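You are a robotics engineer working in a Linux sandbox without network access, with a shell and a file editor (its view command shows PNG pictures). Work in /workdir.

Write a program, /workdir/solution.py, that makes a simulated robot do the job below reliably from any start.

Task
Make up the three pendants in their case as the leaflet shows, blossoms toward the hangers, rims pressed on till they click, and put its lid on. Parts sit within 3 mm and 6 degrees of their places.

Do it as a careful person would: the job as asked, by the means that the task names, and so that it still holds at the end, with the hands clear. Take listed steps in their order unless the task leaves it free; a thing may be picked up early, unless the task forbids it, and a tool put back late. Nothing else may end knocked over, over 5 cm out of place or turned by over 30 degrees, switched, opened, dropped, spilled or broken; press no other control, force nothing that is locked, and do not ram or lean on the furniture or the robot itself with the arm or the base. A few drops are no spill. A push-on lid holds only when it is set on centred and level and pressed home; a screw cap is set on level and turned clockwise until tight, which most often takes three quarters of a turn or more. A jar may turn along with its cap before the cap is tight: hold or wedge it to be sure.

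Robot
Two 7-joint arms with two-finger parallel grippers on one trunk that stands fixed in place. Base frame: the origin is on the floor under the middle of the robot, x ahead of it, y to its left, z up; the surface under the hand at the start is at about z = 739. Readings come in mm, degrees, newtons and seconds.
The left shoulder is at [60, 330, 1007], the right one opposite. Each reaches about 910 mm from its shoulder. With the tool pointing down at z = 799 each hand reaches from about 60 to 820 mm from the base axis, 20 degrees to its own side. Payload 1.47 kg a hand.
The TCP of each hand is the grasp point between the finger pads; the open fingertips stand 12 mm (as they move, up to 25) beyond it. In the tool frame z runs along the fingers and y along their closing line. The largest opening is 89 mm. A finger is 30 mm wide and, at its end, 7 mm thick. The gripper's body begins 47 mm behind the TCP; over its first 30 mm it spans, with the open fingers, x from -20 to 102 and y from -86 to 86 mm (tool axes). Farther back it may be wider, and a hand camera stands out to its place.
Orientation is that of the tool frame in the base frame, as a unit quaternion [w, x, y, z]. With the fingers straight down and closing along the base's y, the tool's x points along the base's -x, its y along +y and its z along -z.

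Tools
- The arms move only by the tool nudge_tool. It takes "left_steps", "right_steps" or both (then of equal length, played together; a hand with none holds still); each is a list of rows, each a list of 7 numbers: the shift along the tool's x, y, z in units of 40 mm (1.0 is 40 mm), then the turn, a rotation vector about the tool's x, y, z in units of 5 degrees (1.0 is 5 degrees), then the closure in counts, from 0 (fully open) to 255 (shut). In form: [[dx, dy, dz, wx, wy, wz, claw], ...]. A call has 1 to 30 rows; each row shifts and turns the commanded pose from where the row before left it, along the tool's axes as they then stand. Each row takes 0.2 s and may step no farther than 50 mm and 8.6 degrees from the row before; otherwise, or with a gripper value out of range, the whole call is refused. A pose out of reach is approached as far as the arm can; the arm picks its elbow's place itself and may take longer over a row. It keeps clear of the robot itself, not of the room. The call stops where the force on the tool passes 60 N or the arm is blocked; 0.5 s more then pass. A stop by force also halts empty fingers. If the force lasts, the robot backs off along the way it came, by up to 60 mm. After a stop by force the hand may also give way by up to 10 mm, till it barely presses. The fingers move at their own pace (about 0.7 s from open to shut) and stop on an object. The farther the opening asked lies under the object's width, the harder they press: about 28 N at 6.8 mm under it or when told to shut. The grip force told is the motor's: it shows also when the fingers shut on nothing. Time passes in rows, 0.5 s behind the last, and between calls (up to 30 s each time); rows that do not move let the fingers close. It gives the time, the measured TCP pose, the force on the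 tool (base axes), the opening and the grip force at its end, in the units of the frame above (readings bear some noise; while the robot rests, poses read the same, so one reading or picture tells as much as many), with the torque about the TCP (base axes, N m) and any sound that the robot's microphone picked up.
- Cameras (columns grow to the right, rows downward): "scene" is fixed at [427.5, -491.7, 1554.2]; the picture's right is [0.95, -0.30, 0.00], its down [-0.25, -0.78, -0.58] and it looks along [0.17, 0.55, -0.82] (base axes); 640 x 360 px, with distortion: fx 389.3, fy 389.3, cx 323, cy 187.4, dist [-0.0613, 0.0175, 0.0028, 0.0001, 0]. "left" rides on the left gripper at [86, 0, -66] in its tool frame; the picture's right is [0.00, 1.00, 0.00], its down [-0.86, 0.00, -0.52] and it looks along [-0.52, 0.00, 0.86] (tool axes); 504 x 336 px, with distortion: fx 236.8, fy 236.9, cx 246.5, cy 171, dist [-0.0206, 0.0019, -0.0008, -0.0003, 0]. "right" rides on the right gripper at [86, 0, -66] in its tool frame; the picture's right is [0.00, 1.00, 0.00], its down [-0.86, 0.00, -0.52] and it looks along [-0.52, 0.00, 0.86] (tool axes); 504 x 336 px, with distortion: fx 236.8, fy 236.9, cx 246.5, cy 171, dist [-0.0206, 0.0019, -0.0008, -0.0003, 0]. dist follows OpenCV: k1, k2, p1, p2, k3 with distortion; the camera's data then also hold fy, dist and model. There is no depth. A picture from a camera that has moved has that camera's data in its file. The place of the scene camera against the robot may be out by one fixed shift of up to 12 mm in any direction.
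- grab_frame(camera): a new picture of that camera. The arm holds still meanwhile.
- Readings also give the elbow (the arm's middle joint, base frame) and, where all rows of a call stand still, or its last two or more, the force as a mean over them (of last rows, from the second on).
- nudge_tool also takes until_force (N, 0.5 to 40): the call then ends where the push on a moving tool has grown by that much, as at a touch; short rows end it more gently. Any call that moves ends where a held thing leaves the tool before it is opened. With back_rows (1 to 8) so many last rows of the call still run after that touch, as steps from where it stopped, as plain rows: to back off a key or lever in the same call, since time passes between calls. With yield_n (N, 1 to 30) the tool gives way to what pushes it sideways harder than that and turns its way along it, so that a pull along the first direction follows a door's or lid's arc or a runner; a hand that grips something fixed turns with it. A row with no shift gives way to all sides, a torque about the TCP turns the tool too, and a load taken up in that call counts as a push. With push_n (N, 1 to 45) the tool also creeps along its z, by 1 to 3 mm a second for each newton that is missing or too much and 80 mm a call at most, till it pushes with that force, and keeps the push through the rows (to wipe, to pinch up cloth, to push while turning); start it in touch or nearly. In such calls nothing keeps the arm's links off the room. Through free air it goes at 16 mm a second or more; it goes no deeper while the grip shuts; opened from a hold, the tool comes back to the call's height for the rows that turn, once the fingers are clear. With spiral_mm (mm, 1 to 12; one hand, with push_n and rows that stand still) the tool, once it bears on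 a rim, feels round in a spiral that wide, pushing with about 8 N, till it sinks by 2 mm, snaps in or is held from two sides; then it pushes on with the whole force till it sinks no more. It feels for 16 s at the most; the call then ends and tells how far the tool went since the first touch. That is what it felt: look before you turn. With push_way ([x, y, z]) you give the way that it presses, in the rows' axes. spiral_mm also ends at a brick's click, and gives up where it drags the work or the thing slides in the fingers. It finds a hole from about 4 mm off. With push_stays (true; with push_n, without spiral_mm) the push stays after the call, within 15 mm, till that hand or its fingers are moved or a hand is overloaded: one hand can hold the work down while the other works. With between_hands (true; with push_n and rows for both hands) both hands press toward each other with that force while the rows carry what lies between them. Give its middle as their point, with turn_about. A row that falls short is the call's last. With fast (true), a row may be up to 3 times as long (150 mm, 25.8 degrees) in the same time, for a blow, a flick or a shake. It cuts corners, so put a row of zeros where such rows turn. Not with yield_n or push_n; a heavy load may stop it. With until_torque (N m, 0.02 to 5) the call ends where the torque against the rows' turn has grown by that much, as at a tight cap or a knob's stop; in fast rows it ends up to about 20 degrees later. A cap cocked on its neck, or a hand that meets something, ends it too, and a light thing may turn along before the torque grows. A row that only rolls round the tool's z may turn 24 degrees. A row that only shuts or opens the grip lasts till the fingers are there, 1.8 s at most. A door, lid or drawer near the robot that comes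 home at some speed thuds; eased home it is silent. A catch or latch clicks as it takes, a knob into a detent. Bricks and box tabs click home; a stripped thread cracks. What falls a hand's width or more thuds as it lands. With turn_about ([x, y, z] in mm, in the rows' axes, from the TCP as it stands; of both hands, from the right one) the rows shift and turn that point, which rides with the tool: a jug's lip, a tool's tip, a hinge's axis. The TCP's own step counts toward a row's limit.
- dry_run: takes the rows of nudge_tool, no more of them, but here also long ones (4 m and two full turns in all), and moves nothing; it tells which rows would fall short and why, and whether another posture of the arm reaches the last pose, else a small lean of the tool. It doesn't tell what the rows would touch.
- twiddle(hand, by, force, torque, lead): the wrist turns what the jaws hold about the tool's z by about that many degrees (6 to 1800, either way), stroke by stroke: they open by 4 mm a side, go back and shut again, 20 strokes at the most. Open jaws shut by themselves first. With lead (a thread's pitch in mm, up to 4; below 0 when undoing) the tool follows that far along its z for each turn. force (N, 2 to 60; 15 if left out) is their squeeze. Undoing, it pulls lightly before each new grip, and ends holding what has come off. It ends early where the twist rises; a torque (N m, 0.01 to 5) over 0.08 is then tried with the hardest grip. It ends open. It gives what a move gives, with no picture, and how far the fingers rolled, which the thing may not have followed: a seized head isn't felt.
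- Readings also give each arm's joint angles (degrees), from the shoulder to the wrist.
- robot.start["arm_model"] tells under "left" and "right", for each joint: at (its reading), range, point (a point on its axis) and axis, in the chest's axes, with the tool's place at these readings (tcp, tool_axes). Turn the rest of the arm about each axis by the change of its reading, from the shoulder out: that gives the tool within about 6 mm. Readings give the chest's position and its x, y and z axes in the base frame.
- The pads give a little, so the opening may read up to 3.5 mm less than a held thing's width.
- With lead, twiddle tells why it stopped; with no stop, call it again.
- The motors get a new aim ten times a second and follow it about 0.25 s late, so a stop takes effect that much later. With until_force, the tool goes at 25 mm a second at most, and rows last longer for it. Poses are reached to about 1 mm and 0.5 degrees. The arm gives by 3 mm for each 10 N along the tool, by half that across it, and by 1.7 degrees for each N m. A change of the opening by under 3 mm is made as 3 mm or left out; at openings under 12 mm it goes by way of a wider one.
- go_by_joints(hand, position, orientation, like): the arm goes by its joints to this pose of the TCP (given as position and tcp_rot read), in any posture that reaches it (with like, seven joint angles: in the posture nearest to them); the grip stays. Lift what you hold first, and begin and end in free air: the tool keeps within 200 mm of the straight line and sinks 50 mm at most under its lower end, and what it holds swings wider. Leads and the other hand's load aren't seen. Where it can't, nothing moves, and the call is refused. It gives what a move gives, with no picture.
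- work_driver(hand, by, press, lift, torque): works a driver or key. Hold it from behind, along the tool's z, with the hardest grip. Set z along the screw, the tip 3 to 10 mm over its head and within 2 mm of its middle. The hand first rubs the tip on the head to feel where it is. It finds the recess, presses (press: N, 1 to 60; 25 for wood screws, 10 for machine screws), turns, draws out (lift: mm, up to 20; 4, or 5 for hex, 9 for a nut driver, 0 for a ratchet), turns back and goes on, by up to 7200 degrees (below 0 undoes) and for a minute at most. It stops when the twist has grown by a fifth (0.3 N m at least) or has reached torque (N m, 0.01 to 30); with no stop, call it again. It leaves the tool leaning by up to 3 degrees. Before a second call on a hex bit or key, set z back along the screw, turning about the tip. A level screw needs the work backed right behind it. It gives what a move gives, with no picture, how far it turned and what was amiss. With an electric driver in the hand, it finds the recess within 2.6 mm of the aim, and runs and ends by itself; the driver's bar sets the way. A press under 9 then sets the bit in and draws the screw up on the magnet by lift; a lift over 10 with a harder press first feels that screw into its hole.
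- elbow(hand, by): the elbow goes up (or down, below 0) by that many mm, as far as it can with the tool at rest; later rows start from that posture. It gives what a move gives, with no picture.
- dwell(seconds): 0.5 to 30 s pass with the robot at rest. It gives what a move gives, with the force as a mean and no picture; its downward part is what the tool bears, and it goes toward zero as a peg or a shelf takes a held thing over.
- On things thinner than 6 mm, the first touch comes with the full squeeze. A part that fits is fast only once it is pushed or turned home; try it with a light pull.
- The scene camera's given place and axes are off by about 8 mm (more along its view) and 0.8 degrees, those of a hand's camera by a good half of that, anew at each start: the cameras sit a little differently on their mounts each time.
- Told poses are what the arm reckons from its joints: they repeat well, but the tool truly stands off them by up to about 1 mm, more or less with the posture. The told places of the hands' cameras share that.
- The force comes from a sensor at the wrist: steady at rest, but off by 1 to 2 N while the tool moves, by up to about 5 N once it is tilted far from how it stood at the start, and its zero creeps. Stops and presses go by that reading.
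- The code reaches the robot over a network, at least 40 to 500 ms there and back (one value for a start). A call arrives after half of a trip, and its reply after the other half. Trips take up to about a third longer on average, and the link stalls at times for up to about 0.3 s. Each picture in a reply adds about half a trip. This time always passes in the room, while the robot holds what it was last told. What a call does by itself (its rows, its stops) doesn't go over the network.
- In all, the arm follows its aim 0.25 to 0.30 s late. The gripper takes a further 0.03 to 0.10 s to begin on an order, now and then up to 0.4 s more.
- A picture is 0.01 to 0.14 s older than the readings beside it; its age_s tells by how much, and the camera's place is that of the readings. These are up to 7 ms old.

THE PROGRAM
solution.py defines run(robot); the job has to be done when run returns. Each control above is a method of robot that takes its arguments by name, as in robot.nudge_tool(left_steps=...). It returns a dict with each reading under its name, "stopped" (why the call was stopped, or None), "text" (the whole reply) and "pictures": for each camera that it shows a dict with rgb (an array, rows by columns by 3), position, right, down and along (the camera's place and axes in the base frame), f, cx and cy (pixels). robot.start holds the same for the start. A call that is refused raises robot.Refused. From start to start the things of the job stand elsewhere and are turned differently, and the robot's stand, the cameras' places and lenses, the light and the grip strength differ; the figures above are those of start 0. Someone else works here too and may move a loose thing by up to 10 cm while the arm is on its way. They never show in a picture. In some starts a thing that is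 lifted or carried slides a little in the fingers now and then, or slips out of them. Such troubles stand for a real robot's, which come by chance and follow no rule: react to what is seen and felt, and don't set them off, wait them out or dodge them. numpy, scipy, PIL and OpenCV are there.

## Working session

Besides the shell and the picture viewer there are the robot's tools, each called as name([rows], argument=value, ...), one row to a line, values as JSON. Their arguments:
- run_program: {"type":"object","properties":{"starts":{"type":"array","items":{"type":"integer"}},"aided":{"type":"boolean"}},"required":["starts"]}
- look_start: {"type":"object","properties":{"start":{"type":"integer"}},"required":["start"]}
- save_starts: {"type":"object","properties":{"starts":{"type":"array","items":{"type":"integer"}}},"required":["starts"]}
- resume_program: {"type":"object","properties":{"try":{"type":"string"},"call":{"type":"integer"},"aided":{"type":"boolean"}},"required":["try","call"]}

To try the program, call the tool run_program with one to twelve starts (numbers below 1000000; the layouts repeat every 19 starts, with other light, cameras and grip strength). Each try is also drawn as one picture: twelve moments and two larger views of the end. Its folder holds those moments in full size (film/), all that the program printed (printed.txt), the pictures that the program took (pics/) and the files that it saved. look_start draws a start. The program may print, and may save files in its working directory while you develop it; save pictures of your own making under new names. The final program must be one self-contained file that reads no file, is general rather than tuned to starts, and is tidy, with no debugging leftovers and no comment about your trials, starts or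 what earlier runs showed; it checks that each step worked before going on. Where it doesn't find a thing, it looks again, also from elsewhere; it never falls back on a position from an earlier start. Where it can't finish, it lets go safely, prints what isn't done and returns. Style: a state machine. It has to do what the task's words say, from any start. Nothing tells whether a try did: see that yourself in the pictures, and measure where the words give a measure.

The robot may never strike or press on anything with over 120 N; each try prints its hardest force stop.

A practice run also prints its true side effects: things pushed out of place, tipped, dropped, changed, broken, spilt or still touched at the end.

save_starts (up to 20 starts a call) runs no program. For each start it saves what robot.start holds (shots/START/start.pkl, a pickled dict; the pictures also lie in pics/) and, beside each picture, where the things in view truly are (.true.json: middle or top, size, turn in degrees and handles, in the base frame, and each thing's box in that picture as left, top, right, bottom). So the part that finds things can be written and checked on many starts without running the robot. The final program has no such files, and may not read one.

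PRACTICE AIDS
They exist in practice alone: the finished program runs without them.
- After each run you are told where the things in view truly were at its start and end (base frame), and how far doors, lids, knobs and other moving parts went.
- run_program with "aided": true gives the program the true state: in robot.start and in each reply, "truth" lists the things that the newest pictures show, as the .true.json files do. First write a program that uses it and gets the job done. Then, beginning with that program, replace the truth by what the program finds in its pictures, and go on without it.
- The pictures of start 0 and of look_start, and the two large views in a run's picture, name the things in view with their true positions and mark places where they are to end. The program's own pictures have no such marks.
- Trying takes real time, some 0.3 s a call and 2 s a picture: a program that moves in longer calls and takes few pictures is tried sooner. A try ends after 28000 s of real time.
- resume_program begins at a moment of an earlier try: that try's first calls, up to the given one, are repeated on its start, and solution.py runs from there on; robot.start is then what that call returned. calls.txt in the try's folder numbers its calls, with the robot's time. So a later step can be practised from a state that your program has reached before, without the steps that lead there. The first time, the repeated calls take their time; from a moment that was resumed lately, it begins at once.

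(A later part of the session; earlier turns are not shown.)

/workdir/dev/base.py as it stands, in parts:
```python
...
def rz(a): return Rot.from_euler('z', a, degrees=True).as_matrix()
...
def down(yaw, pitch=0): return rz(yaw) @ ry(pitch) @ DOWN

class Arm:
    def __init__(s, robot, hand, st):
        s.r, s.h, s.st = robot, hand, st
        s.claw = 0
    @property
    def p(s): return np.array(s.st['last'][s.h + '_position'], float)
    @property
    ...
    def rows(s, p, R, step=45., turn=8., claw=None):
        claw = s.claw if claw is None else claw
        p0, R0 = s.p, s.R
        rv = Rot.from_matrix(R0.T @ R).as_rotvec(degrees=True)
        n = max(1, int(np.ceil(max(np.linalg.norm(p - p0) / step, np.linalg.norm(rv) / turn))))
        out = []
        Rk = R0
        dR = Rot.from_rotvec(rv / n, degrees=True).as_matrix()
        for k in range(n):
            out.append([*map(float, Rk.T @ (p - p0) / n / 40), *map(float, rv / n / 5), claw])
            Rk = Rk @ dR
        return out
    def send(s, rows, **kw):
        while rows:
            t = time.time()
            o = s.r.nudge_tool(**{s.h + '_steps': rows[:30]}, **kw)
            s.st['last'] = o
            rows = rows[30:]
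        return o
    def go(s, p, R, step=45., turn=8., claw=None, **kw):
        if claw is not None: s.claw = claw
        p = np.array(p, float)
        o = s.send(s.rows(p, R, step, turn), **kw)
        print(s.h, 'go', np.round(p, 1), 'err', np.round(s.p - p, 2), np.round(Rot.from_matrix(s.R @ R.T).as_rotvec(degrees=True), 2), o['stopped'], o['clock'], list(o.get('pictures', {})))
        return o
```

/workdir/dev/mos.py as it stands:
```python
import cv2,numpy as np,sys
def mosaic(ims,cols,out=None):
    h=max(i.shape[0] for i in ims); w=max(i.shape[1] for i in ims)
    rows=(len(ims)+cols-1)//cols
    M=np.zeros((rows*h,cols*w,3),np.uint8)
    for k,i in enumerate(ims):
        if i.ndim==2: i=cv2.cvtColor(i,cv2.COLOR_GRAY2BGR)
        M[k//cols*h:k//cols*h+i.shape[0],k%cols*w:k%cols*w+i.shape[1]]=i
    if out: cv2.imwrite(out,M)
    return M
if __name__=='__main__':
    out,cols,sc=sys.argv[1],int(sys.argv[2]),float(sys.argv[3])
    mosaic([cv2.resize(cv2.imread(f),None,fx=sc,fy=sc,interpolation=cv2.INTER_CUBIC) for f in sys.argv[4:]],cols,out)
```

View /workdir/view/a.png

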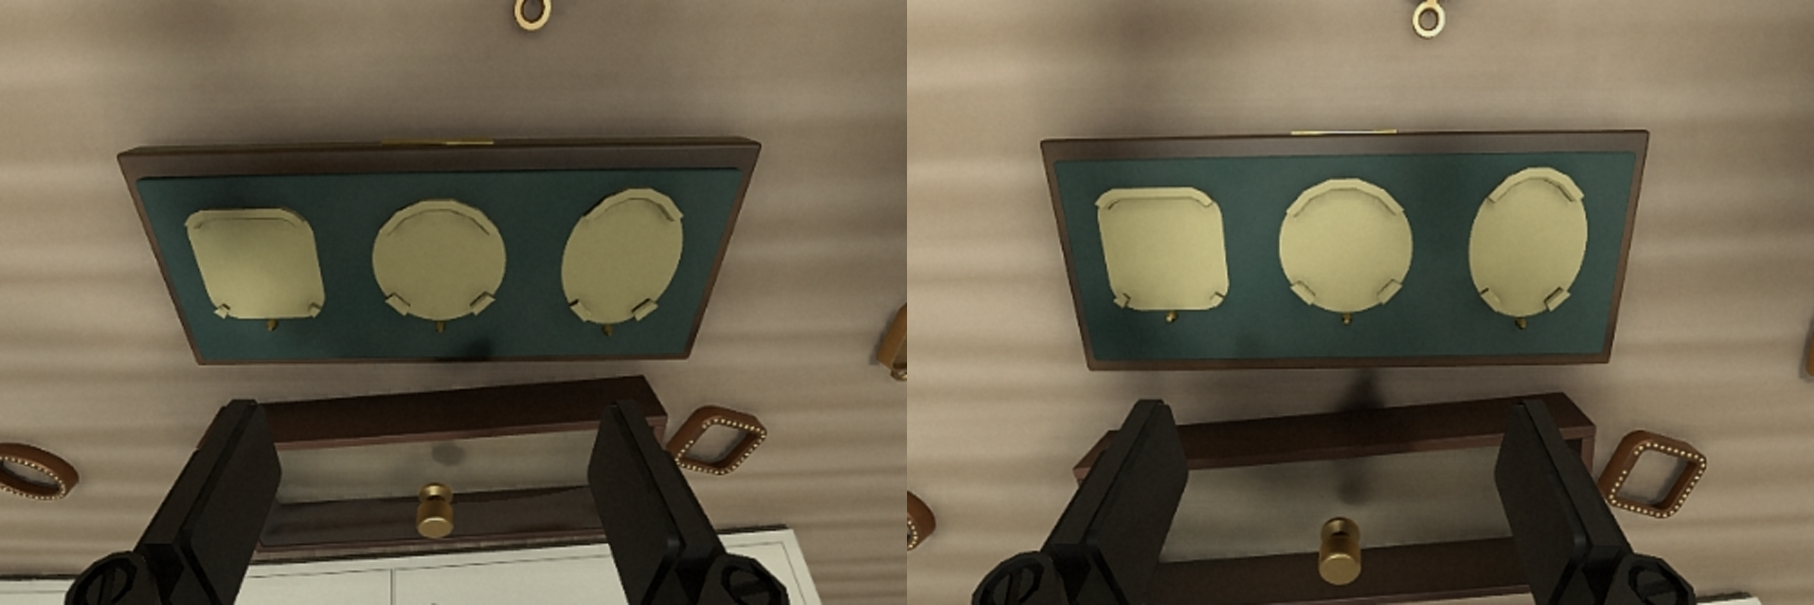

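View /workdir/view/b.png

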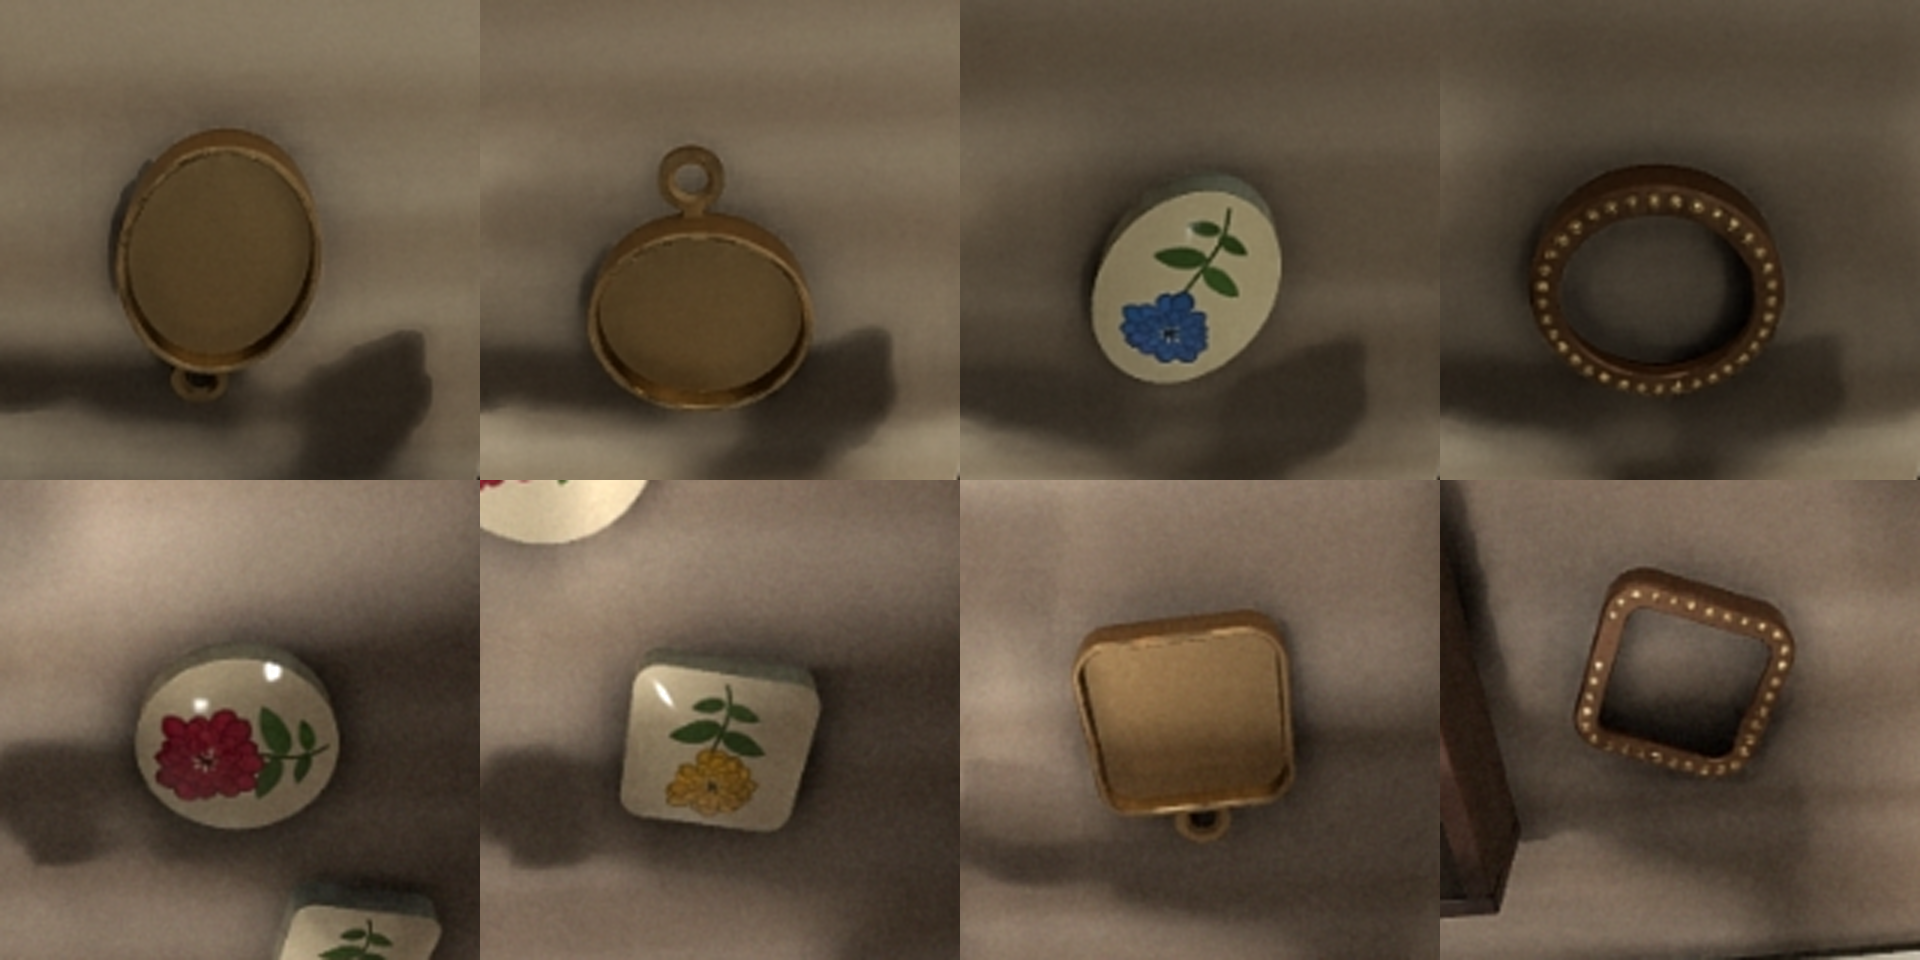

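```bash
cd /workdir; cat >> dev/base.py <<'E'

LOG = open('log.txt', 'w')
def print(*a):
    LOG.write(' '.join(str(x) for x in a) + '\n'); LOG.flush()
SHOTS = []
def shot(arm, tag):
    o = arm.r.grab_frame(camera=arm.h)
    d = dict(o['pictures'][arm.h]); d.update(tag=tag, hand=arm.h, p=arm.p, R=arm.R, width=arm.st['last'][arm.h + '_grip_width'], q=arm.st['last'][arm.h + '_joint angles'], truth=o.get('truth'))
    SHOTS.append(d); pickle.dump(SHOTS, open('shots.pkl', 'wb'))
E
cat > dev/e2.py <<'E'
def run(robot):
    st = {'last': robot.start}
    L, R = Arm(robot, 'left', st), Arm(robot, 'right', st)
    T = {t['name']: t for t in robot.start['truth']}
    L.go([400, 400, 1000], down(0))
    R.go([400, -30, 800], down(0))
    def show(t):
        o = st['last']; print(t, o['right_position'], o['right_tcp_rot'], o['right_wrist_force'], o['right_grip_width'], o['right_grip_force'], o['stopped'], o['clock'])
    for k in range(3):
        R.send([[0, 0, 0, 0, 0, 0, 0]]); show('zero')
    for d in (0.3, -0.3):
        for k in range(6):
            R.send([[0, d / 40, 0, 0, 0, 0, 0]]); show('dy %g' % d)
    for d in (0.3, -0.3):
        for k in range(6):
            R.send([[d / 40, 0, 0, 0, 0, 0, 0]]); show('dx %g' % d)
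    for d in (0.3, -0.3):
        for k in range(4):
            R.send([[0, 0, 0, 0, 0, d / 5, 0]]); show('wz %g' % d)
    for c in (0, 60, 100, 120, 140, 160, 200, 255):
        R.claw = c
        R.go([400, -30, 770], down(0)); show('claw %d' % c)
        shot(R, 'claw%d' % c)
        R.send([[0, 0, 1.5 / 40, 0, 0, 0, c]] * 20, until_force=3); show('touch')
        if c == 120: print(st['last']['text'])
        R.send([[0, 0, 0, 0, 0, 0, c]] * 3); show('rest')
        R.send([[0, 0, 1 / 40, 0, 0, 0, c]] + [[0, 0, 0, 0, 0, 0, c]] * 3); show('+1')
        R.send([[0, 0, 1 / 40, 0, 0, 0, c]] + [[0, 0, 0, 0, 0, 0, c]] * 3); show('+2')
        R.go([400, -30, 770], down(0))
    R.claw = 0
    R.go([450, -30, 860], down(0))
    c = np.array(T['pendant case']['centre'])
    for yaw in (0, 30, 60, 90, 120, 150, 180, 210, 240, 270):
        R.go(np.r_[c[:2], 830] + rz(-yaw) @ [20, 0, 0], down(-yaw)); print(st['last']['right_joint angles'], st['last']['text'].split('\n')[-3])
        shot(R, 'case%d' % yaw)
E
cat dev/base.py dev/e2.py > solution.py
```

```text
(no output)
```

run_program(starts=[0], aided=true)

```text
start 0: the program ran to its end; ended at 149 s after 114 calls; force stops 0; side effects: none; picture: runs/004_start0/film.png
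truly, at the start (base frame, mm): pendant case middle [591.0, 15.0, 751.0], turned -89.0 degrees; oval brass setting middle [484.0, 48.0, 743.0], turned -98.0 degrees; oval picture glass middle [553.0, -183.0, 744.0], turned -114.0 degrees; round brass setting middle [456.0, -110.0, 743.0], turned 94.0 degrees; round picture glass middle [439.0, 236.0, 744.0], turned -178.0 degrees; square brass setting middle [634.0, 245.0, 743.0], turned -83.0 degrees; square picture glass middle [495.0, 261.0, 744.0], turned -100.0 degrees; glazed case lid middle [710.0, 13.0, 762.0], turned -84.0 degrees; oval bronze rim middle [728.0, -224.0, 743.0], turned 156.0 degrees; round bronze rim middle [486.0, -266.0, 743.0], turned -9.0 degrees; square bronze rim middle [699.0, 164.0, 743.0], turned -107.0 degrees; red tape gun middle [582.0, 516.0, 768.0], turned 9.0 degrees
truly, at the end (base frame, mm): pendant case middle [591.0, 15.0, 751.0], turned -89.0 degrees; oval brass setting middle [484.0, 48.0, 743.0], turned -98.0 degrees; oval picture glass middle [553.0, -183.0, 744.0], turned -114.0 degrees; round brass setting middle [456.0, -110.0, 743.0], turned 94.0 degrees; round picture glass middle [439.0, 236.0, 744.0], turned -178.0 degrees; square brass setting middle [634.0, 245.0, 743.0], turned -83.0 degrees; square picture glass middle [495.0, 261.0, 744.0], turned -100.0 degrees; glazed case lid middle [710.0, 13.0, 762.0], turned -84.0 degrees; oval bronze rim middle [728.0, -224.0, 743.0], turned 156.0 degrees; round bronze rim middle [486.0, -266.0, 743.0], turned -9.0 degrees; square bronze rim middle [699.0, 164.0, 743.0], turned -107.0 degrees; pendant leaflet middle [900.0, 45.0, 871.0], turned -83.0 degrees; red tape gun middle [582.0, 516.0, 768.0], turned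 9.0 degrees; brown carton right bottom flap middle [452.0, 690.0, 743.0], turned to -0.0 degrees (shut 90.0, open 0.0); brown carton back bottom flap middle [446.0, 720.0, 750.0], turned to 0.0 degrees (shut 90.0, open 0.0); brown carton right wall middle [537.0, 696.0, 743.0], turned to 2.0 degrees (shut 90.0, open 0.0)
truly, parts that move: brown carton right bottom flap turns from 90 (shut) to 0 (open) degrees: -0 at the start, -0 to -0 on the way, -0 at the end; brown carton back bottom flap turns from 90 (shut) to 0 (open) degrees: 0 at the start, 0 to 0 on the way, 0 at the end; brown carton right wall turns from 90 (shut) to 0 (open) degrees: 2 at the start, 2 to 2 on the way, 2 at the end; brown carton back wall turns from 90 (shut) to 0 (open) degrees: 178 at the start, 178 to 178 on the way, 178 at the end
```

```bash
cd /workdir; cat runs/004*/log.txt | grep -v -e '^left_' -e chest | cut -c1-170
```

```text
left go [ 400.  400. 1000.] err [-0.3 -0.1 -0.1] [-0.23 -0.34  0.  ] None 1.5 []
right go [400. -30. 800.] err [ 1.1 -0.4  0.7] [-0.11  0.11 -0.11] None 3.8 []
zero [400.5, -30.5, 800.5] [0.0, 0.001, 1.0, 0.0] [-0.1, 0.1, -0.1] 88.8 0.1 None 4.8
zero [400.6, -30.5, 800.5] [0.0, 0.001, 1.0, 0.0] [-0.1, 0.1, -0.1] 88.8 0.0 None 6.0
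zero [400.5, -30.5, 800.5] [0.0, 0.001, 1.0, 0.0] [-0.2, 0.0, -0.1] 88.8 0.0 None 7.0
dy 0.3 [400.5, -30.5, 800.5] [0.0, 0.001, 1.0, 0.0] [-0.2, 0.1, 0.0] 88.8 0.0 None 8.1
dy 0.3 [400.5, -30.5, 800.5] [0.0, 0.001, 1.0, 0.0] [-0.3, -0.2, 0.1] 88.8 0.0 None 9.2
dy 0.3 [400.9, -29.5, 800.5] [0.0, 0.0, 1.0, 0.0] [-0.1, 0.1, -0.1] 88.8 0.1 None 10.3
dy 0.3 [401.0, -29.6, 800.5] [0.0, 0.001, 1.0, 0.0] [-0.2, 0.1, 0.2] 88.8 0.0 None 11.4
dy 0.3 [401.0, -29.6, 800.5] [0.0, 0.001, 1.0, 0.0] [0.0, 0.5, 0.0] 88.8 0.0 None 12.5
dy 0.3 [400.2, -28.2, 800.5] [0.0, 0.0, 1.0, 0.0] [0.0, -0.2, -0.3] 88.8 0.1 None 13.6
dy -0.3 [400.3, -28.3, 800.5] [0.0, 0.001, 1.0, 0.0] [-0.1, 0.0, -0.1] 88.8 0.0 None 14.7
dy -0.3 [400.1, -29.3, 800.5] [0.0, 0.001, 1.0, 0.0] [0.0, 0.1, -0.1] 88.8 0.1 None 15.8
dy -0.3 [400.1, -29.2, 800.5] [0.0, 0.001, 1.0, 0.0] [0.2, 0.1, -0.1] 88.8 0.0 None 16.9
dy -0.3 [400.9, -29.6, 800.7] [0.0, 0.001, 1.0, 0.0] [-0.1, 0.0, 0.0] 88.8 0.1 None 18.0
dy -0.3 [400.6, -30.4, 800.6] [0.0, 0.001, 1.0, 0.0] [0.0, 0.1, 0.1] 88.8 0.2 None 19.1
dy -0.3 [400.6, -30.3, 800.6] [0.0, 0.001, 1.0, 0.0] [0.0, 0.1, 0.1] 88.8 0.0 None 20.2
dx 0.3 [400.6, -30.3, 800.6] [0.0, 0.001, 1.0, 0.0] [0.3, 0.2, 0.0] 88.8 0.1 None 21.3
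dx 0.3 [399.6, -30.0, 800.4] [0.0, 0.0, 1.0, 0.0] [0.1, -0.1, -0.3] 88.8 0.1 None 22.3
dx 0.3 [399.7, -30.0, 800.4] [0.0, 0.001, 1.0, 0.0] [-0.1, 0.0, -0.1] 88.8 0.0 None 23.4
dx 0.3 [399.7, -30.0, 800.4] [0.0, 0.001, 1.0, 0.0] [0.2, 0.1, -0.2] 88.8 0.0 None 24.4
dx 0.3 [398.5, -31.0, 800.4] [0.0, 0.0, 1.0, 0.0] [-0.2, 0.3, -0.2] 88.8 0.0 None 25.6
dx 0.3 [399.3, -30.8, 800.5] [0.0, 0.001, 1.0, 0.0] [-0.2, 0.1, -0.1] 88.8 0.0 None 26.6
dx -0.3 [399.3, -30.8, 800.5] [0.0, 0.001, 1.0, 0.0] [0.0, 0.0, 0.0] 88.8 0.1 None 27.8
dx -0.3 [399.3, -30.8, 800.5] [0.0, 0.001, 1.0, 0.0] [0.1, 0.2, 0.1] 88.8 0.0 None 28.8
dx -0.3 [399.3, -30.8, 800.5] [0.0, 0.001, 1.0, 0.0] [0.0, 0.1, -0.1] 88.8 0.0 None 29.9
dx -0.3 [400.0, -30.8, 800.5] [0.0, 0.001, 1.0, 0.0] [-0.2, -0.1, 0.1] 88.8 0.1 None 30.9
dx -0.3 [399.9, -30.8, 800.4] [0.0, 0.001, 1.0, 0.0] [-0.4, 0.0, -0.2] 88.8 0.1 None 32.0
dx -0.3 [399.9, -30.8, 800.4] [0.0, 0.001, 1.0, 0.0] [0.0, 0.1, -0.4] 88.8 0.0 None 33.1
wz 0.3 [399.9, -30.8, 800.4] [0.0, 0.001, 1.0, 0.0] [-0.2, 0.1, -0.2] 88.8 0.1 None 34.2
wz 0.3 [399.9, -30.7, 800.4] [0.0, 0.005, 1.0, 0.0] [-0.3, 0.1, -0.2] 88.8 0.0 None 35.3
wz 0.3 [400.0, -30.8, 800.4] [0.0, 0.01, 1.0, 0.0] [-0.2, 0.1, -0.3] 88.8 0.0 None 36.4
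wz 0.3 [400.0, -30.8, 800.4] [0.0, 0.01, 1.0, 0.0] [0.0, 0.1, -0.2] 88.8 0.1 None 37.5
wz -0.3 [400.0, -30.8, 800.4] [0.0, 0.01, 1.0, 0.0] [0.0, 0.3, -0.1] 88.8 0.0 None 38.6
wz -0.3 [400.0, -30.8, 800.4] [0.0, 0.004, 1.0, 0.0] [-0.2, 0.1, -0.4] 88.8 0.0 None 39.6
wz -0.3 [400.0, -30.8, 800.4] [0.0, 0.005, 1.0, 0.0] [-0.2, 0.2, -0.1] 88.8 0.1 None 40.8
wz -0.3 [400.0, -30.8, 800.4] [0.0, 0.001, 1.0, 0.0] [0.1, 0.3, -0.2] 88.8 0.1 None 41.9
right go [400. -30. 770.] err [0.8 0.2 0.3] [-0.11  0.11 -0.11] None 42.9 []
claw 0 [400.8, -29.8, 770.3] [-0.001, 0.001, 1.0, -0.001] [0.2, 0.2, 0.2] 88.8 0.1 None 42.9
touch [401.1, -29.1, 750.8] [0.0, 0.001, 1.0, 0.0] [0.2, 0.2, 0.4] 88.8 0.2 stopped in row 15 (right hand): the force on the tool changed by as much as was asked; the com
rest [401.1, -29.2, 750.8] [0.0, 0.001, 1.0, 0.0] [0.2, 0.2, 0.2] 88.8 0.3 None 48.7
+1 [401.1, -29.8, 750.8] [0.0, 0.001, 1.0, 0.0] [0.7, 1.6, 2.6] 88.8 0.1 None 50.4
+2 [401.1, -29.8, 750.7] [0.0, 0.001, 1.0, 0.0] [-0.7, -0.1, 5.4] 89.2 0.4 None 52.2
right go [400. -30. 770.] err [-0.7  0.  -2.2] [ 0.    0.   -0.11] None 53.5 []
right go [400. -30. 770.] err [-0.5  0.   0. ] [0.   0.   0.46] None 54.6 []
claw 60 [399.5, -30.0, 770.0] [0.0, -0.004, 1.0, 0.0] [0.3, 0.3, -0.4] 68.0 0.0 None 54.6
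touch [400.3, -29.9, 757.8] [0.0, -0.003, 1.0, 0.0] [0.5, 0.5, 0.2] 68.0 0.1 stopped in row 10 (right hand): the force on the tool changed by as much as was asked; the co
rest [400.2, -29.9, 757.8] [0.0, -0.003, 1.0, 0.0] [0.2, 0.2, 0.3] 68.0 0.2 None 59.5
+1 [400.3, -29.8, 757.7] [0.0, -0.003, 1.0, 0.0] [-0.2, 0.1, 2.3] 68.0 0.6 None 61.1
+2 [400.3, -29.7, 757.7] [0.0, -0.003, 1.0, 0.0] [-1.3, -0.9, 5.0] 68.5 1.5 None 62.9
right go [400. -30. 770.] err [-0.5 -0.5 -2.5] [-0.11  0.   -0.11] None 64.0 []
right go [400. -30. 770.] err [0.2 1.  0.5] [ 0.    0.   -0.11] None 65.8 []
claw 100 [400.2, -29.0, 770.5] [0.0, 0.001, 1.0, 0.0] [0.2, 0.1, -0.3] 54.0 0.0 None 65.8
touch [400.2, -29.8, 760.9] [0.0, 0.001, 1.0, 0.0] [-0.1, 0.2, 0.4] 54.0 0.1 stopped in row 8 (right hand): the force on the tool changed by as much as was asked; the com
rest [400.3, -29.7, 760.9] [0.0, 0.001, 1.0, 0.0] [0.2, 0.2, 0.0] 54.0 0.0 None 70.4
+1 [400.4, -29.6, 760.8] [0.0, 0.001, 1.0, 0.0] [-0.4, -0.2, 2.5] 54.0 0.1 None 72.2
+2 [400.4, -29.6, 760.8] [0.0, 0.001, 1.0, -0.001] [-1.2, -1.0, 5.1] 54.0 0.0 None 73.9
right go [400. -30. 770.] err [-0.1 -0.8 -2.4] [-0.11  0.   -0.11] None 74.9 []
right go [400. -30. 770.] err [-0.5  1.   0.1] [ 0.34 -0.11  0.46] None 76.1 []
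claw 120 [399.5, -29.0, 770.1] [0.001, -0.004, 1.0, 0.003] [0.3, 0.2, -0.1] 46.8 0.0 None 76.1
touch [399.9, -29.2, 762.1] [0.001, -0.003, 1.0, 0.003] [0.2, 0.2, 0.7] 46.8 0.1 stopped in row 8 (right hand): the force on the tool changed by as much as was asked; the
clock: 79.0
right_position: [399.9, -29.2, 762.1]
right_tcp_rot: [0.001, -0.003, 1.0, 0.003]
right_wrist_force: [0.2, 0.2, 0.7]
right_torque: [-0.04, 0.01, 0.0]
right_grip_width: 46.8
right_grip_force: 0.1
right_joint angles: [56.5, 18.8, -14.4, 132.3, 9.8, 29.4, -146.1]
right_elbow: [150.1, -218.0, 1268.0]
right joints allow a turn about the tool's z of: [360.0, -80.0]
stopped in row 8 (right hand): the force on the tool changed by as much as was asked; the commanded pose now lies on the row's line, as far along as the tool got
rest [399.8, -29.2, 762.1] [0.001, -0.003, 1.0, 0.003] [0.1, 0.5, 0.4] 46.8 0.0 None 80.5
+1 [399.9, -29.1, 762.0] [0.001, -0.004, 1.0, 0.003] [-0.3, 0.2, 2.6] 47.2 0.1 None 82.3
+2 [399.9, -28.9, 761.9] [0.0, -0.004, 1.0, 0.002] [-1.2, -0.7, 5.0] 47.2 0.9 None 83.9
right go [400. -30. 770.] err [ 0.6 -0.9 -2.1] [ 0.11  0.   -0.11] None 85.0 []
right go [400. -30. 770.] err [-0.2  0.6  0.2] [ 0.23  0.   -0.11] None 86.1 []
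claw 140 [399.8, -29.4, 770.2] [0.0, 0.001, 1.0, 0.002] [0.3, 0.0, 0.0] 39.9 0.0 None 86.1
touch [399.9, -29.2, 762.7] [0.0, 0.001, 1.0, 0.002] [0.3, 0.7, 0.2] 39.9 0.0 stopped in row 7 (right hand): the force on the tool changed by as much as was asked; the co
rest [399.8, -29.2, 762.7] [0.0, 0.001, 1.0, 0.002] [0.3, 0.3, 0.4] 39.9 0.1 None 90.5
+1 [399.8, -29.1, 762.6] [0.0, 0.001, 1.0, 0.001] [-0.5, -0.1, 2.7] 39.9 0.4 None 92.2
+2 [399.9, -29.0, 762.5] [0.0, 0.001, 1.0, 0.0] [-1.6, -0.9, 5.0] 40.3 0.6 None 94.0
right go [400. -30. 770.] err [-0.7 -0.6 -2.4] [ 0.11  0.   -0.11] None 95.0 []
right go [400. -30. 770.] err [0.4 0.2 0.4] [ 0.23  0.   -0.11] None 96.1 []
claw 160 [400.4, -29.8, 770.4] [0.0, 0.001, 1.0, 0.002] [0.2, 0.1, 0.1] 32.8 0.0 None 96.1
touch [401.1, -29.7, 763.2] [0.0, 0.001, 1.0, 0.001] [0.3, 0.3, 0.2] 32.8 0.1 stopped in row 7 (right hand): the force on the tool changed by as much as was asked; the co
rest [401.0, -29.7, 763.2] [0.0, 0.001, 1.0, 0.002] [0.1, 0.4, 0.4] 32.8 0.0 None 100.3
+1 [401.0, -29.6, 763.2] [0.0, 0.001, 1.0, 0.001] [-0.4, -0.1, 2.6] 33.2 1.0 None 101.9
+2 [401.0, -29.5, 763.1] [0.0, 0.001, 1.0, 0.0] [-1.5, -0.7, 5.2] 33.2 0.6 None 103.7
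right go [400. -30. 770.] err [-1.2 -0.7 -1.8] [0.   0.   0.46] None 104.7 []
right go [400. -30. 770.] err [ 0.8  0.4 -0.3] [ 0.    0.   -0.11] None 106.3 []
claw 200 [400.8, -29.6, 769.7] [0.0, 0.001, 1.0, 0.0] [0.2, 0.4, 0.0] 18.9 0.0 None 106.3
touch [400.6, -29.3, 764.0] [0.0, 0.001, 1.0, 0.0] [0.1, 0.6, 0.0] 18.9 0.1 stopped in row 6 (right hand): the force on the tool changed by as much as was asked; the comm
rest [400.7, -29.3, 764.0] [0.0, 0.001, 1.0, 0.0] [0.2, 0.2, 0.2] 18.9 0.0 None 110.5
+1 [400.7, -29.6, 764.0] [0.0, 0.001, 1.0, 0.0] [-0.3, 0.7, 2.5] 18.9 0.2 None 112.2
+2 [400.7, -29.5, 764.0] [0.0, 0.001, 1.0, 0.0] [-1.0, -0.2, 4.9] 18.9 0.1 None 113.9
right go [400. -30. 770.] err [-0.5 -1.  -2.5] [ 0.    0.11 -0.11] None 115.0 []
right go [400. -30. 770.] err [0.  0.5 0. ] [ 0.    0.   -0.11] None 116.7 []
claw 255 [400.0, -29.5, 770.0] [0.0, 0.001, 1.0, 0.0] [0.1, 0.3, -0.4] 0.0 22.7 None 116.7
touch [400.4, -29.1, 762.9] [0.0, 0.001, 1.0, 0.0] [0.2, 0.3, 0.1] 0.0 22.6 stopped in row 7 (right hand): the force on the tool changed by as much as was asked; the comm
rest [400.3, -29.1, 762.9] [0.0, 0.001, 1.0, 0.0] [0.0, 0.3, -0.3] 0.0 23.0 None 121.0
+1 [400.4, -29.1, 762.9] [0.0, 0.001, 1.0, 0.0] [-0.7, -0.5, 2.4] 0.0 22.9 None 122.7
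+2 [400.4, -29.1, 762.9] [0.0, 0.001, 1.0, 0.0] [-1.5, -1.1, 5.0] 0.0 22.6 None 124.3
right go [400. -30. 770.] err [-0.4 -0.9 -2.1] [ 0.    0.11 -0.11] None 125.4 []
right go [450. -30. 860.] err [-0.9  0.8 -0.1] [-0.46 -0.34  0.46] None 126.9 []
right go [611.  15. 830.] err [ 0.8  0.  -0.1] [0.11 0.11 0.  ] None 128.6 []
[41.1, 44.4, -13.2, 76.6, 10.8, 60.2, -153.8] right joints allow a turn about the tool's z of: [350.0, -30.0]
right go [608.3   5.  830. ] err [-0.02  0.4   0.4 ] [ 0.19 -0.17 -0.27] None 130.8 []
[45.8, 43.4, -20.1, 79.9, 16.0, 59.2, -127.0] right joints allow a turn about the tool's z of: [320.0, -70.0]
right go [601.   -2.3 830. ] err [ 0.4  -0.08  0.  ] [-0.1   0.06 -0.1 ] None 133.0 []
[49.3, 42.5, -24.7, 82.8, 19.1, 59.0, -99.5] right joints allow a turn about the tool's z of: [290.0, -100.0]
right go [591.  -5. 830.] err [-0.9 -0.6 -0.2] [ 0.08  0.08 -0.  ] None 135.2 []
[54.7, 41.8, -30.9, 86.3, 23.7, 58.6, -72.3] right joints allow a turn about the tool's z of: [260.0, -140.0]
right go [581.   -2.3 830. ] err [ 0.3   0.32 -0.1 ] [0.1  0.06 0.  ] None 137.5 []
[60.2, 42.6, -37.0, 88.1, 28.5, 59.0, -44.5] right joints allow a turn about the tool's z of: [230.0, -170.0]
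right go [573.7   5.  830. ] err [ 0.02 -0.2   0.  ] [-0.14  0.08  0.02] None 139.7 []
[65.4, 44.6, -43.0, 88.3, 33.2, 60.6, -16.1] right joints allow a turn about the tool's z of: [200.0, -200.0]
right go [571.  15. 830.] err [ 0.2  0.6 -0.5] [ 0.23 -0.23  0.11] None 142.0 []
[68.2, 46.7, -46.5, 87.3, 37.0, 61.8, 12.9] right joints allow a turn about the tool's z of: [170.0, -230.0]
right go [573.7  25.  830. ] err [ 0.02 -0.5   0.6 ] [-0.5  -0.1  -0.13] None 144.2 []
[70.5, 50.9, -51.3, 83.8, 41.2, 65.6, 42.3] right joints allow a turn about the tool's z of: [140.0, -260.0]
right go [581.   32.3 830. ] err [0.3  0.48 0.9 ] [0.27 0.24 0.25] None 146.3 []
[70.8, 54.9, -55.1, 79.8, 46.2, 69.1, 70.6] right joints allow a turn about the tool's z of: [110.0, -290.0]
right go [591.  35. 830.] err [-0.4 -1.5 -1. ] [ 0.16  0.   -0.32] None 148.6 []
[70.1, 58.0, -57.5, 76.7, 49.2, 71.2, 100.3] right joints allow a turn about the tool's z of: [80.0, -310.0]
```

```bash
cd /workdir; python3 -c "
import cv2,sys,pickle
sys.path.insert(0,'dev')
from mos import *
S=pickle.load(open('runs/004_start0/shots.pkl','rb'))
print([s['tag'] for s in S])
mosaic([S[k]['rgb'][...,::-1] for k in [0,4,7,9,11,14]],3,'view/a.png')
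"
```

```text
['claw0', 'claw60', 'claw100', 'claw120', 'claw140', 'claw160', 'claw200', 'claw255', 'case0', 'case30', 'case60', 'case90', 'case120', 'case150', 'case180', 'case210', 'case240', 'case270']
```

View /workdir/view/a.png

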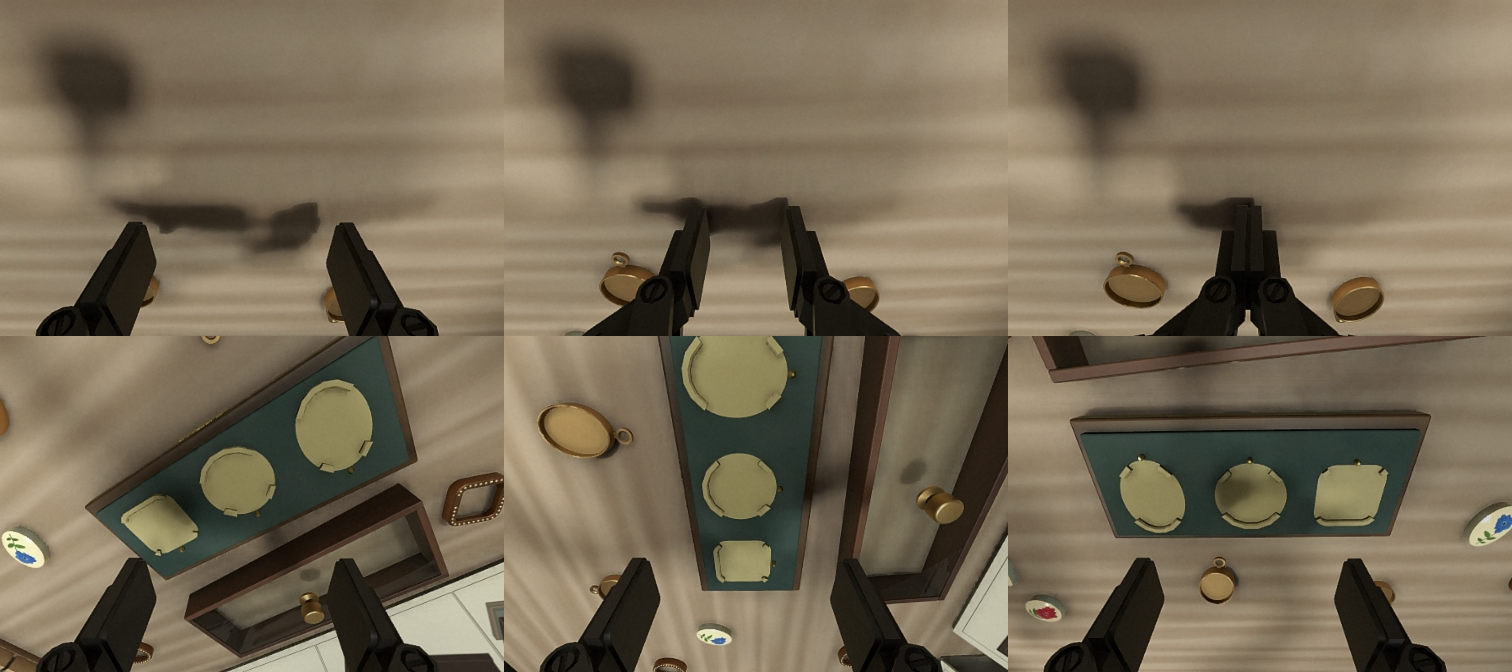

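```bash
cd /workdir; python3 - <<'E'
s=open('dev/base.py').read()
s=s.replace("""        s.claw = 0
""","""        s.claw = 0
        s.cp, s.cR = s.p, s.R
""")
s=s.replace("p0, R0 = s.p, s.R","p0, R0 = s.cp, s.cR")
s=s.replace("""            rows = rows[30:]
""","""            for w in rows[:30]:
                s.cp = s.cp + s.cR @ np.array(w[:3]) * 40
                s.cR = s.cR @ Rot.from_rotvec(np.array(w[3:6]) * 5, degrees=True).as_matrix()
            if o['stopped'] or np.linalg.norm(s.cp - s.p) > 15:
                s.cp, s.cR = s.p, s.R
                break
            rows = rows[30:]
""")
s=s.replace("""        return o

LOG""","""        return o
    def show(s, t):
        o = s.st['last']; h = s.h
        print(t, o[h + '_position'], o[h + '_wrist_force'], o[h + '_torque'], o[h + '_grip_width'], o[h + '_grip_force'], str(o['stopped'])[:40], {k: v for k, v in o.items() if 'sound' in k or 'heard' in k})
    def grip(s, w):
        s.claw = int(np.clip(round((88.8 - w) / 0.349), 0, 255))
        s.send([[0, 0, 0, 0, 0, 0, s.claw]] * 2); s.show('grip')
    def touch(s, d=30, f=3):
        s.send([[0, 0, 1 / 40, 0, 0, 0, s.claw]] * d, until_force=f); s.show('touch')
def tip(w): return np.interp(w, [0, 19, 33, 40, 47, 54, 68, 88.8], [24.6, 25, 24.3, 23.8, 23.1, 21.9, 18.8, 11.8])

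LOG""")
open('dev/base.py','w').write(s)
E
cat > dev/e3.py <<'E'
def run(robot):
    st = {'last': robot.start}
    L, R = Arm(robot, 'left', st), Arm(robot, 'right', st)
    T = {t['name']: t for t in robot.start['truth']}
    Z = 739
    def inspect(A, B, name, gy, sgn):
        t = T[name]; c = np.array(t['centre']); w = t['size'][0]
        A.go([c[0], c[1], 860], down(gy)); A.grip(w + 8)
        A.go([c[0], c[1], Z + tip(w) + 3], down(gy), step=20); A.grip(w - 7); shot(A, name + ' held0')
        A.go([c[0], c[1], 860], down(gy), step=20); shot(A, name + ' held')
        P = np.array([480, 0, 1000.])
        # B looks from its own side
        RB = down(90 * sgn, -59)
        if sgn > 0: RB = down(0, -59)
        for k, (RA) in enumerate([down(-90 * -sgn if sgn > 0 else 0), ]):
            pass
        return
    # side views of the case and the parts
    L.go([400, 400, 1000], down(0))
    R.go([500, -30, 900], down(0, -40))
    c = np.array(T['pendant case']['centre'])
    R.go([c[0] + 20, c[1], 830], down(0, -40)); R.go([c[0] + 15, c[1], 815], down(0, -40)); shot(R, 'case side')
    R.go([c[0] + 15, c[1] - 60, 815], down(0, -40)); shot(R, 'case side2')
    R.go([500, -100, 900], down(0, -40))
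    for n in ['round brass setting', 'oval picture glass', 'round bronze rim']:
        c = np.array(T[n]['centre'])
        R.go([c[0] + 35, c[1], 850], down(0, -45)); R.go([c[0] + 35, c[1], 792], down(0, -45), step=20); shot(R, n)
        R.go([c[0] + 35, c[1], 850], down(0, -45))
    # the right hand holds the round rim up
    for name, gy in (('round bronze rim', 0), ):
        A, B = R, L
        t = T[name]; c = np.array(t['centre']); w = t['size'][0]
        A.go([c[0], c[1], 860], down(gy)); A.grip(w + 8)
        A.go([c[0], c[1], Z + tip(w) + 3], down(gy), step=20); A.grip(w - 7); shot(A, name + ' held0')
        A.go([c[0], c[1], 860], down(gy), step=20); shot(A, name + ' held')
        RA = Rot.from_euler('x', 80, degrees=True).as_matrix() @ down(0)
        A.go([480, -60, 950], RA)
        P = A.p + A.R[:, 2] * 24
        B.go([480, 250, 1050], down(-90, -30))
        for pitch in (-30, -50):
            RB = down(-90, pitch)
            cam = P - RB @ np.array([-0.62, 0, 0.78]) * 0 - RB @ np.array([-0.33, 0, 0.94]) * 70
            B.go(cam - RB @ np.array([86, 0, -66]), RB, step=20); shot(B, name + ' under')
        B.go([480, 300, 1050], down(-90, -30))
        A.go([c[0], c[1], 860], down(gy)); A.go([c[0], c[1], Z + tip(w) + 3], down(gy), step=20); A.grip(w + 8); A.go([c[0], c[1], 950], down(gy))
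    for name, gy in (('square bronze rim', -17), ):
        A, B = L, R
        t = T[name]; c = np.array(t['centre']); w = t['size'][0]
        A.go([c[0], c[1], 860], down(gy - 90)); A.grip(w + 8)
        A.go([c[0], c[1], Z + tip(w) + 3], down(gy - 90), step=20); A.grip(w - 7); shot(A, name + ' held0')
        A.go([c[0], c[1], 860], down(gy - 90), step=20); shot(A, name + ' held')
        A.go([550, 100, 950], down(-90))
        A.go([550, 50, 950], down(-90, -80))
        P = A.p + A.R[:, 2] * 24
        B.claw = 0
        B.go([480, -250, 1050], down(0, 0))
        RB = Rot.from_euler('x', 70, degrees=True).as_matrix() @ down(0)
        for RB in (RB, rz(30) @ RB):
            cam = P - RB @ np.array([-0.33, 0, 0.94]) * 75
            B.go(cam - RB @ np.array([86, 0, -66]), RB, step=20); shot(B, name + ' under')
E
cat dev/base.py dev/e3.py > solution.py
```

```text
(no output)
```

run_program(starts=[0], aided=true)

```text
start 0: the program ran to its end; ended at 78 s after 52 calls; force stops 0; side effects: none; picture: runs/005_start0/film.png
truly, at the start (base frame, mm): pendant case middle [591.0, 15.0, 751.0], turned -89.0 degrees; oval brass setting middle [484.0, 48.0, 743.0], turned -98.0 degrees; oval picture glass middle [553.0, -183.0, 744.0], turned -114.0 degrees; round brass setting middle [456.0, -110.0, 743.0], turned 94.0 degrees; round picture glass middle [439.0, 236.0, 744.0], turned -178.0 degrees; square brass setting middle [634.0, 245.0, 743.0], turned -83.0 degrees; square picture glass middle [495.0, 261.0, 744.0], turned -100.0 degrees; glazed case lid middle [710.0, 13.0, 762.0], turned -84.0 degrees; oval bronze rim middle [728.0, -224.0, 743.0], turned 156.0 degrees; round bronze rim middle [486.0, -266.0, 743.0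], turned -9.0 degrees; square bronze rim middle [699.0, 164.0, 743.0], turned -107.0 degrees; red tape gun middle [582.0, 516.0, 768.0], turned 9.0 degrees
truly, at the end (base frame, mm): pendant case middle [591.0, 15.0, 751.0], turned -89.0 degrees; oval brass setting middle [484.0, 48.0, 743.0], turned -98.0 degrees; oval picture glass middle [553.0, -183.0, 744.0], turned -114.0 degrees; round brass setting middle [456.0, -110.0, 743.0], turned 94.0 degrees; round picture glass middle [439.0, 236.0, 744.0], turned -178.0 degrees; square brass setting middle [634.0, 245.0, 743.0], turned -83.0 degrees; square picture glass middle [495.0, 261.0, 744.0], turned -100.0 degrees; glazed case lid middle [710.0, 13.0, 762.0], turned -84.0 degrees; oval bronze rim middle [728.0, -224.0, 743.0], turned 156.0 degrees; round bronze rim middle [487.0, -267.0, 743.0], turned -9.0 degrees; square bronze rim middle [699.0, 164.0, 743.0], turned -107.0 degrees; pendant leaflet middle [900.0, 45.0, 871.0], turned -83.0 degrees
truly, parts that move: brown carton right bottom flap turns from 90 (shut) to 0 (open) degrees: -0 at the start, -0 to -0 on the way, -0 at the end; brown carton back bottom flap turns from 90 (shut) to 0 (open) degrees: 0 at the start, 0 to 0 on the way, 0 at the end; brown carton right wall turns from 90 (shut) to 0 (open) degrees: 2 at the start, 2 to 2 on the way, 2 at the end; brown carton back wall turns from 90 (shut) to 0 (open) degrees: 178 at the start, 178 to 178 on the way, 178 at the end
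```

```bash
cd /workdir; grep -e grip -e stopped runs/005*/log.txt | cut -c1-170;  python3 -c "
import cv2,sys,pickle
sys.path.insert(0,'dev')
from mos import *
S=pickle.load(open('runs/005_start0/shots.pkl','rb'))
print([s['tag'] for s in S])
mosaic([s['rgb'][::-1,::-1,::-1] for s in S if 'held0' not in s['tag']],4,'view/a.png')
"
```

```text
grip [485.6, -266.8, 859.8] [0.1, 0.3, 0.1] [-0.04, 0.02, 0.0] 52.1 0.0 None {}
grip [485.7, -266.1, 765.3] [-0.1, 0.2, 0.3] [-0.03, -0.01, 0.0] 44.3 27.0 None {}
grip [486.0, -266.6, 765.6] [0.1, 0.2, -0.1] [-0.03, 0.01, 0.01] 52.5 0.0 None {}
grip [462.7, 130.6, 1015.5] [-0.2, 0.1, 0.3] [0.0, -0.04, 0.02] 47.7 0.0 None {}
grip [462.6, 130.6, 1014.0] [0.1, 0.1, 0.4] [0.01, -0.01, -0.01] 32.8 0.0 None {}
['case side', 'case side2', 'round brass setting', 'oval picture glass', 'round bronze rim', 'round bronze rim held0', 'round bronze rim held', 'round bronze rim under', 'round bronze rim under', 'square bronze rim held0', 'square bronze rim held', 'square bronze rim under', 'square bronze rim under']
```

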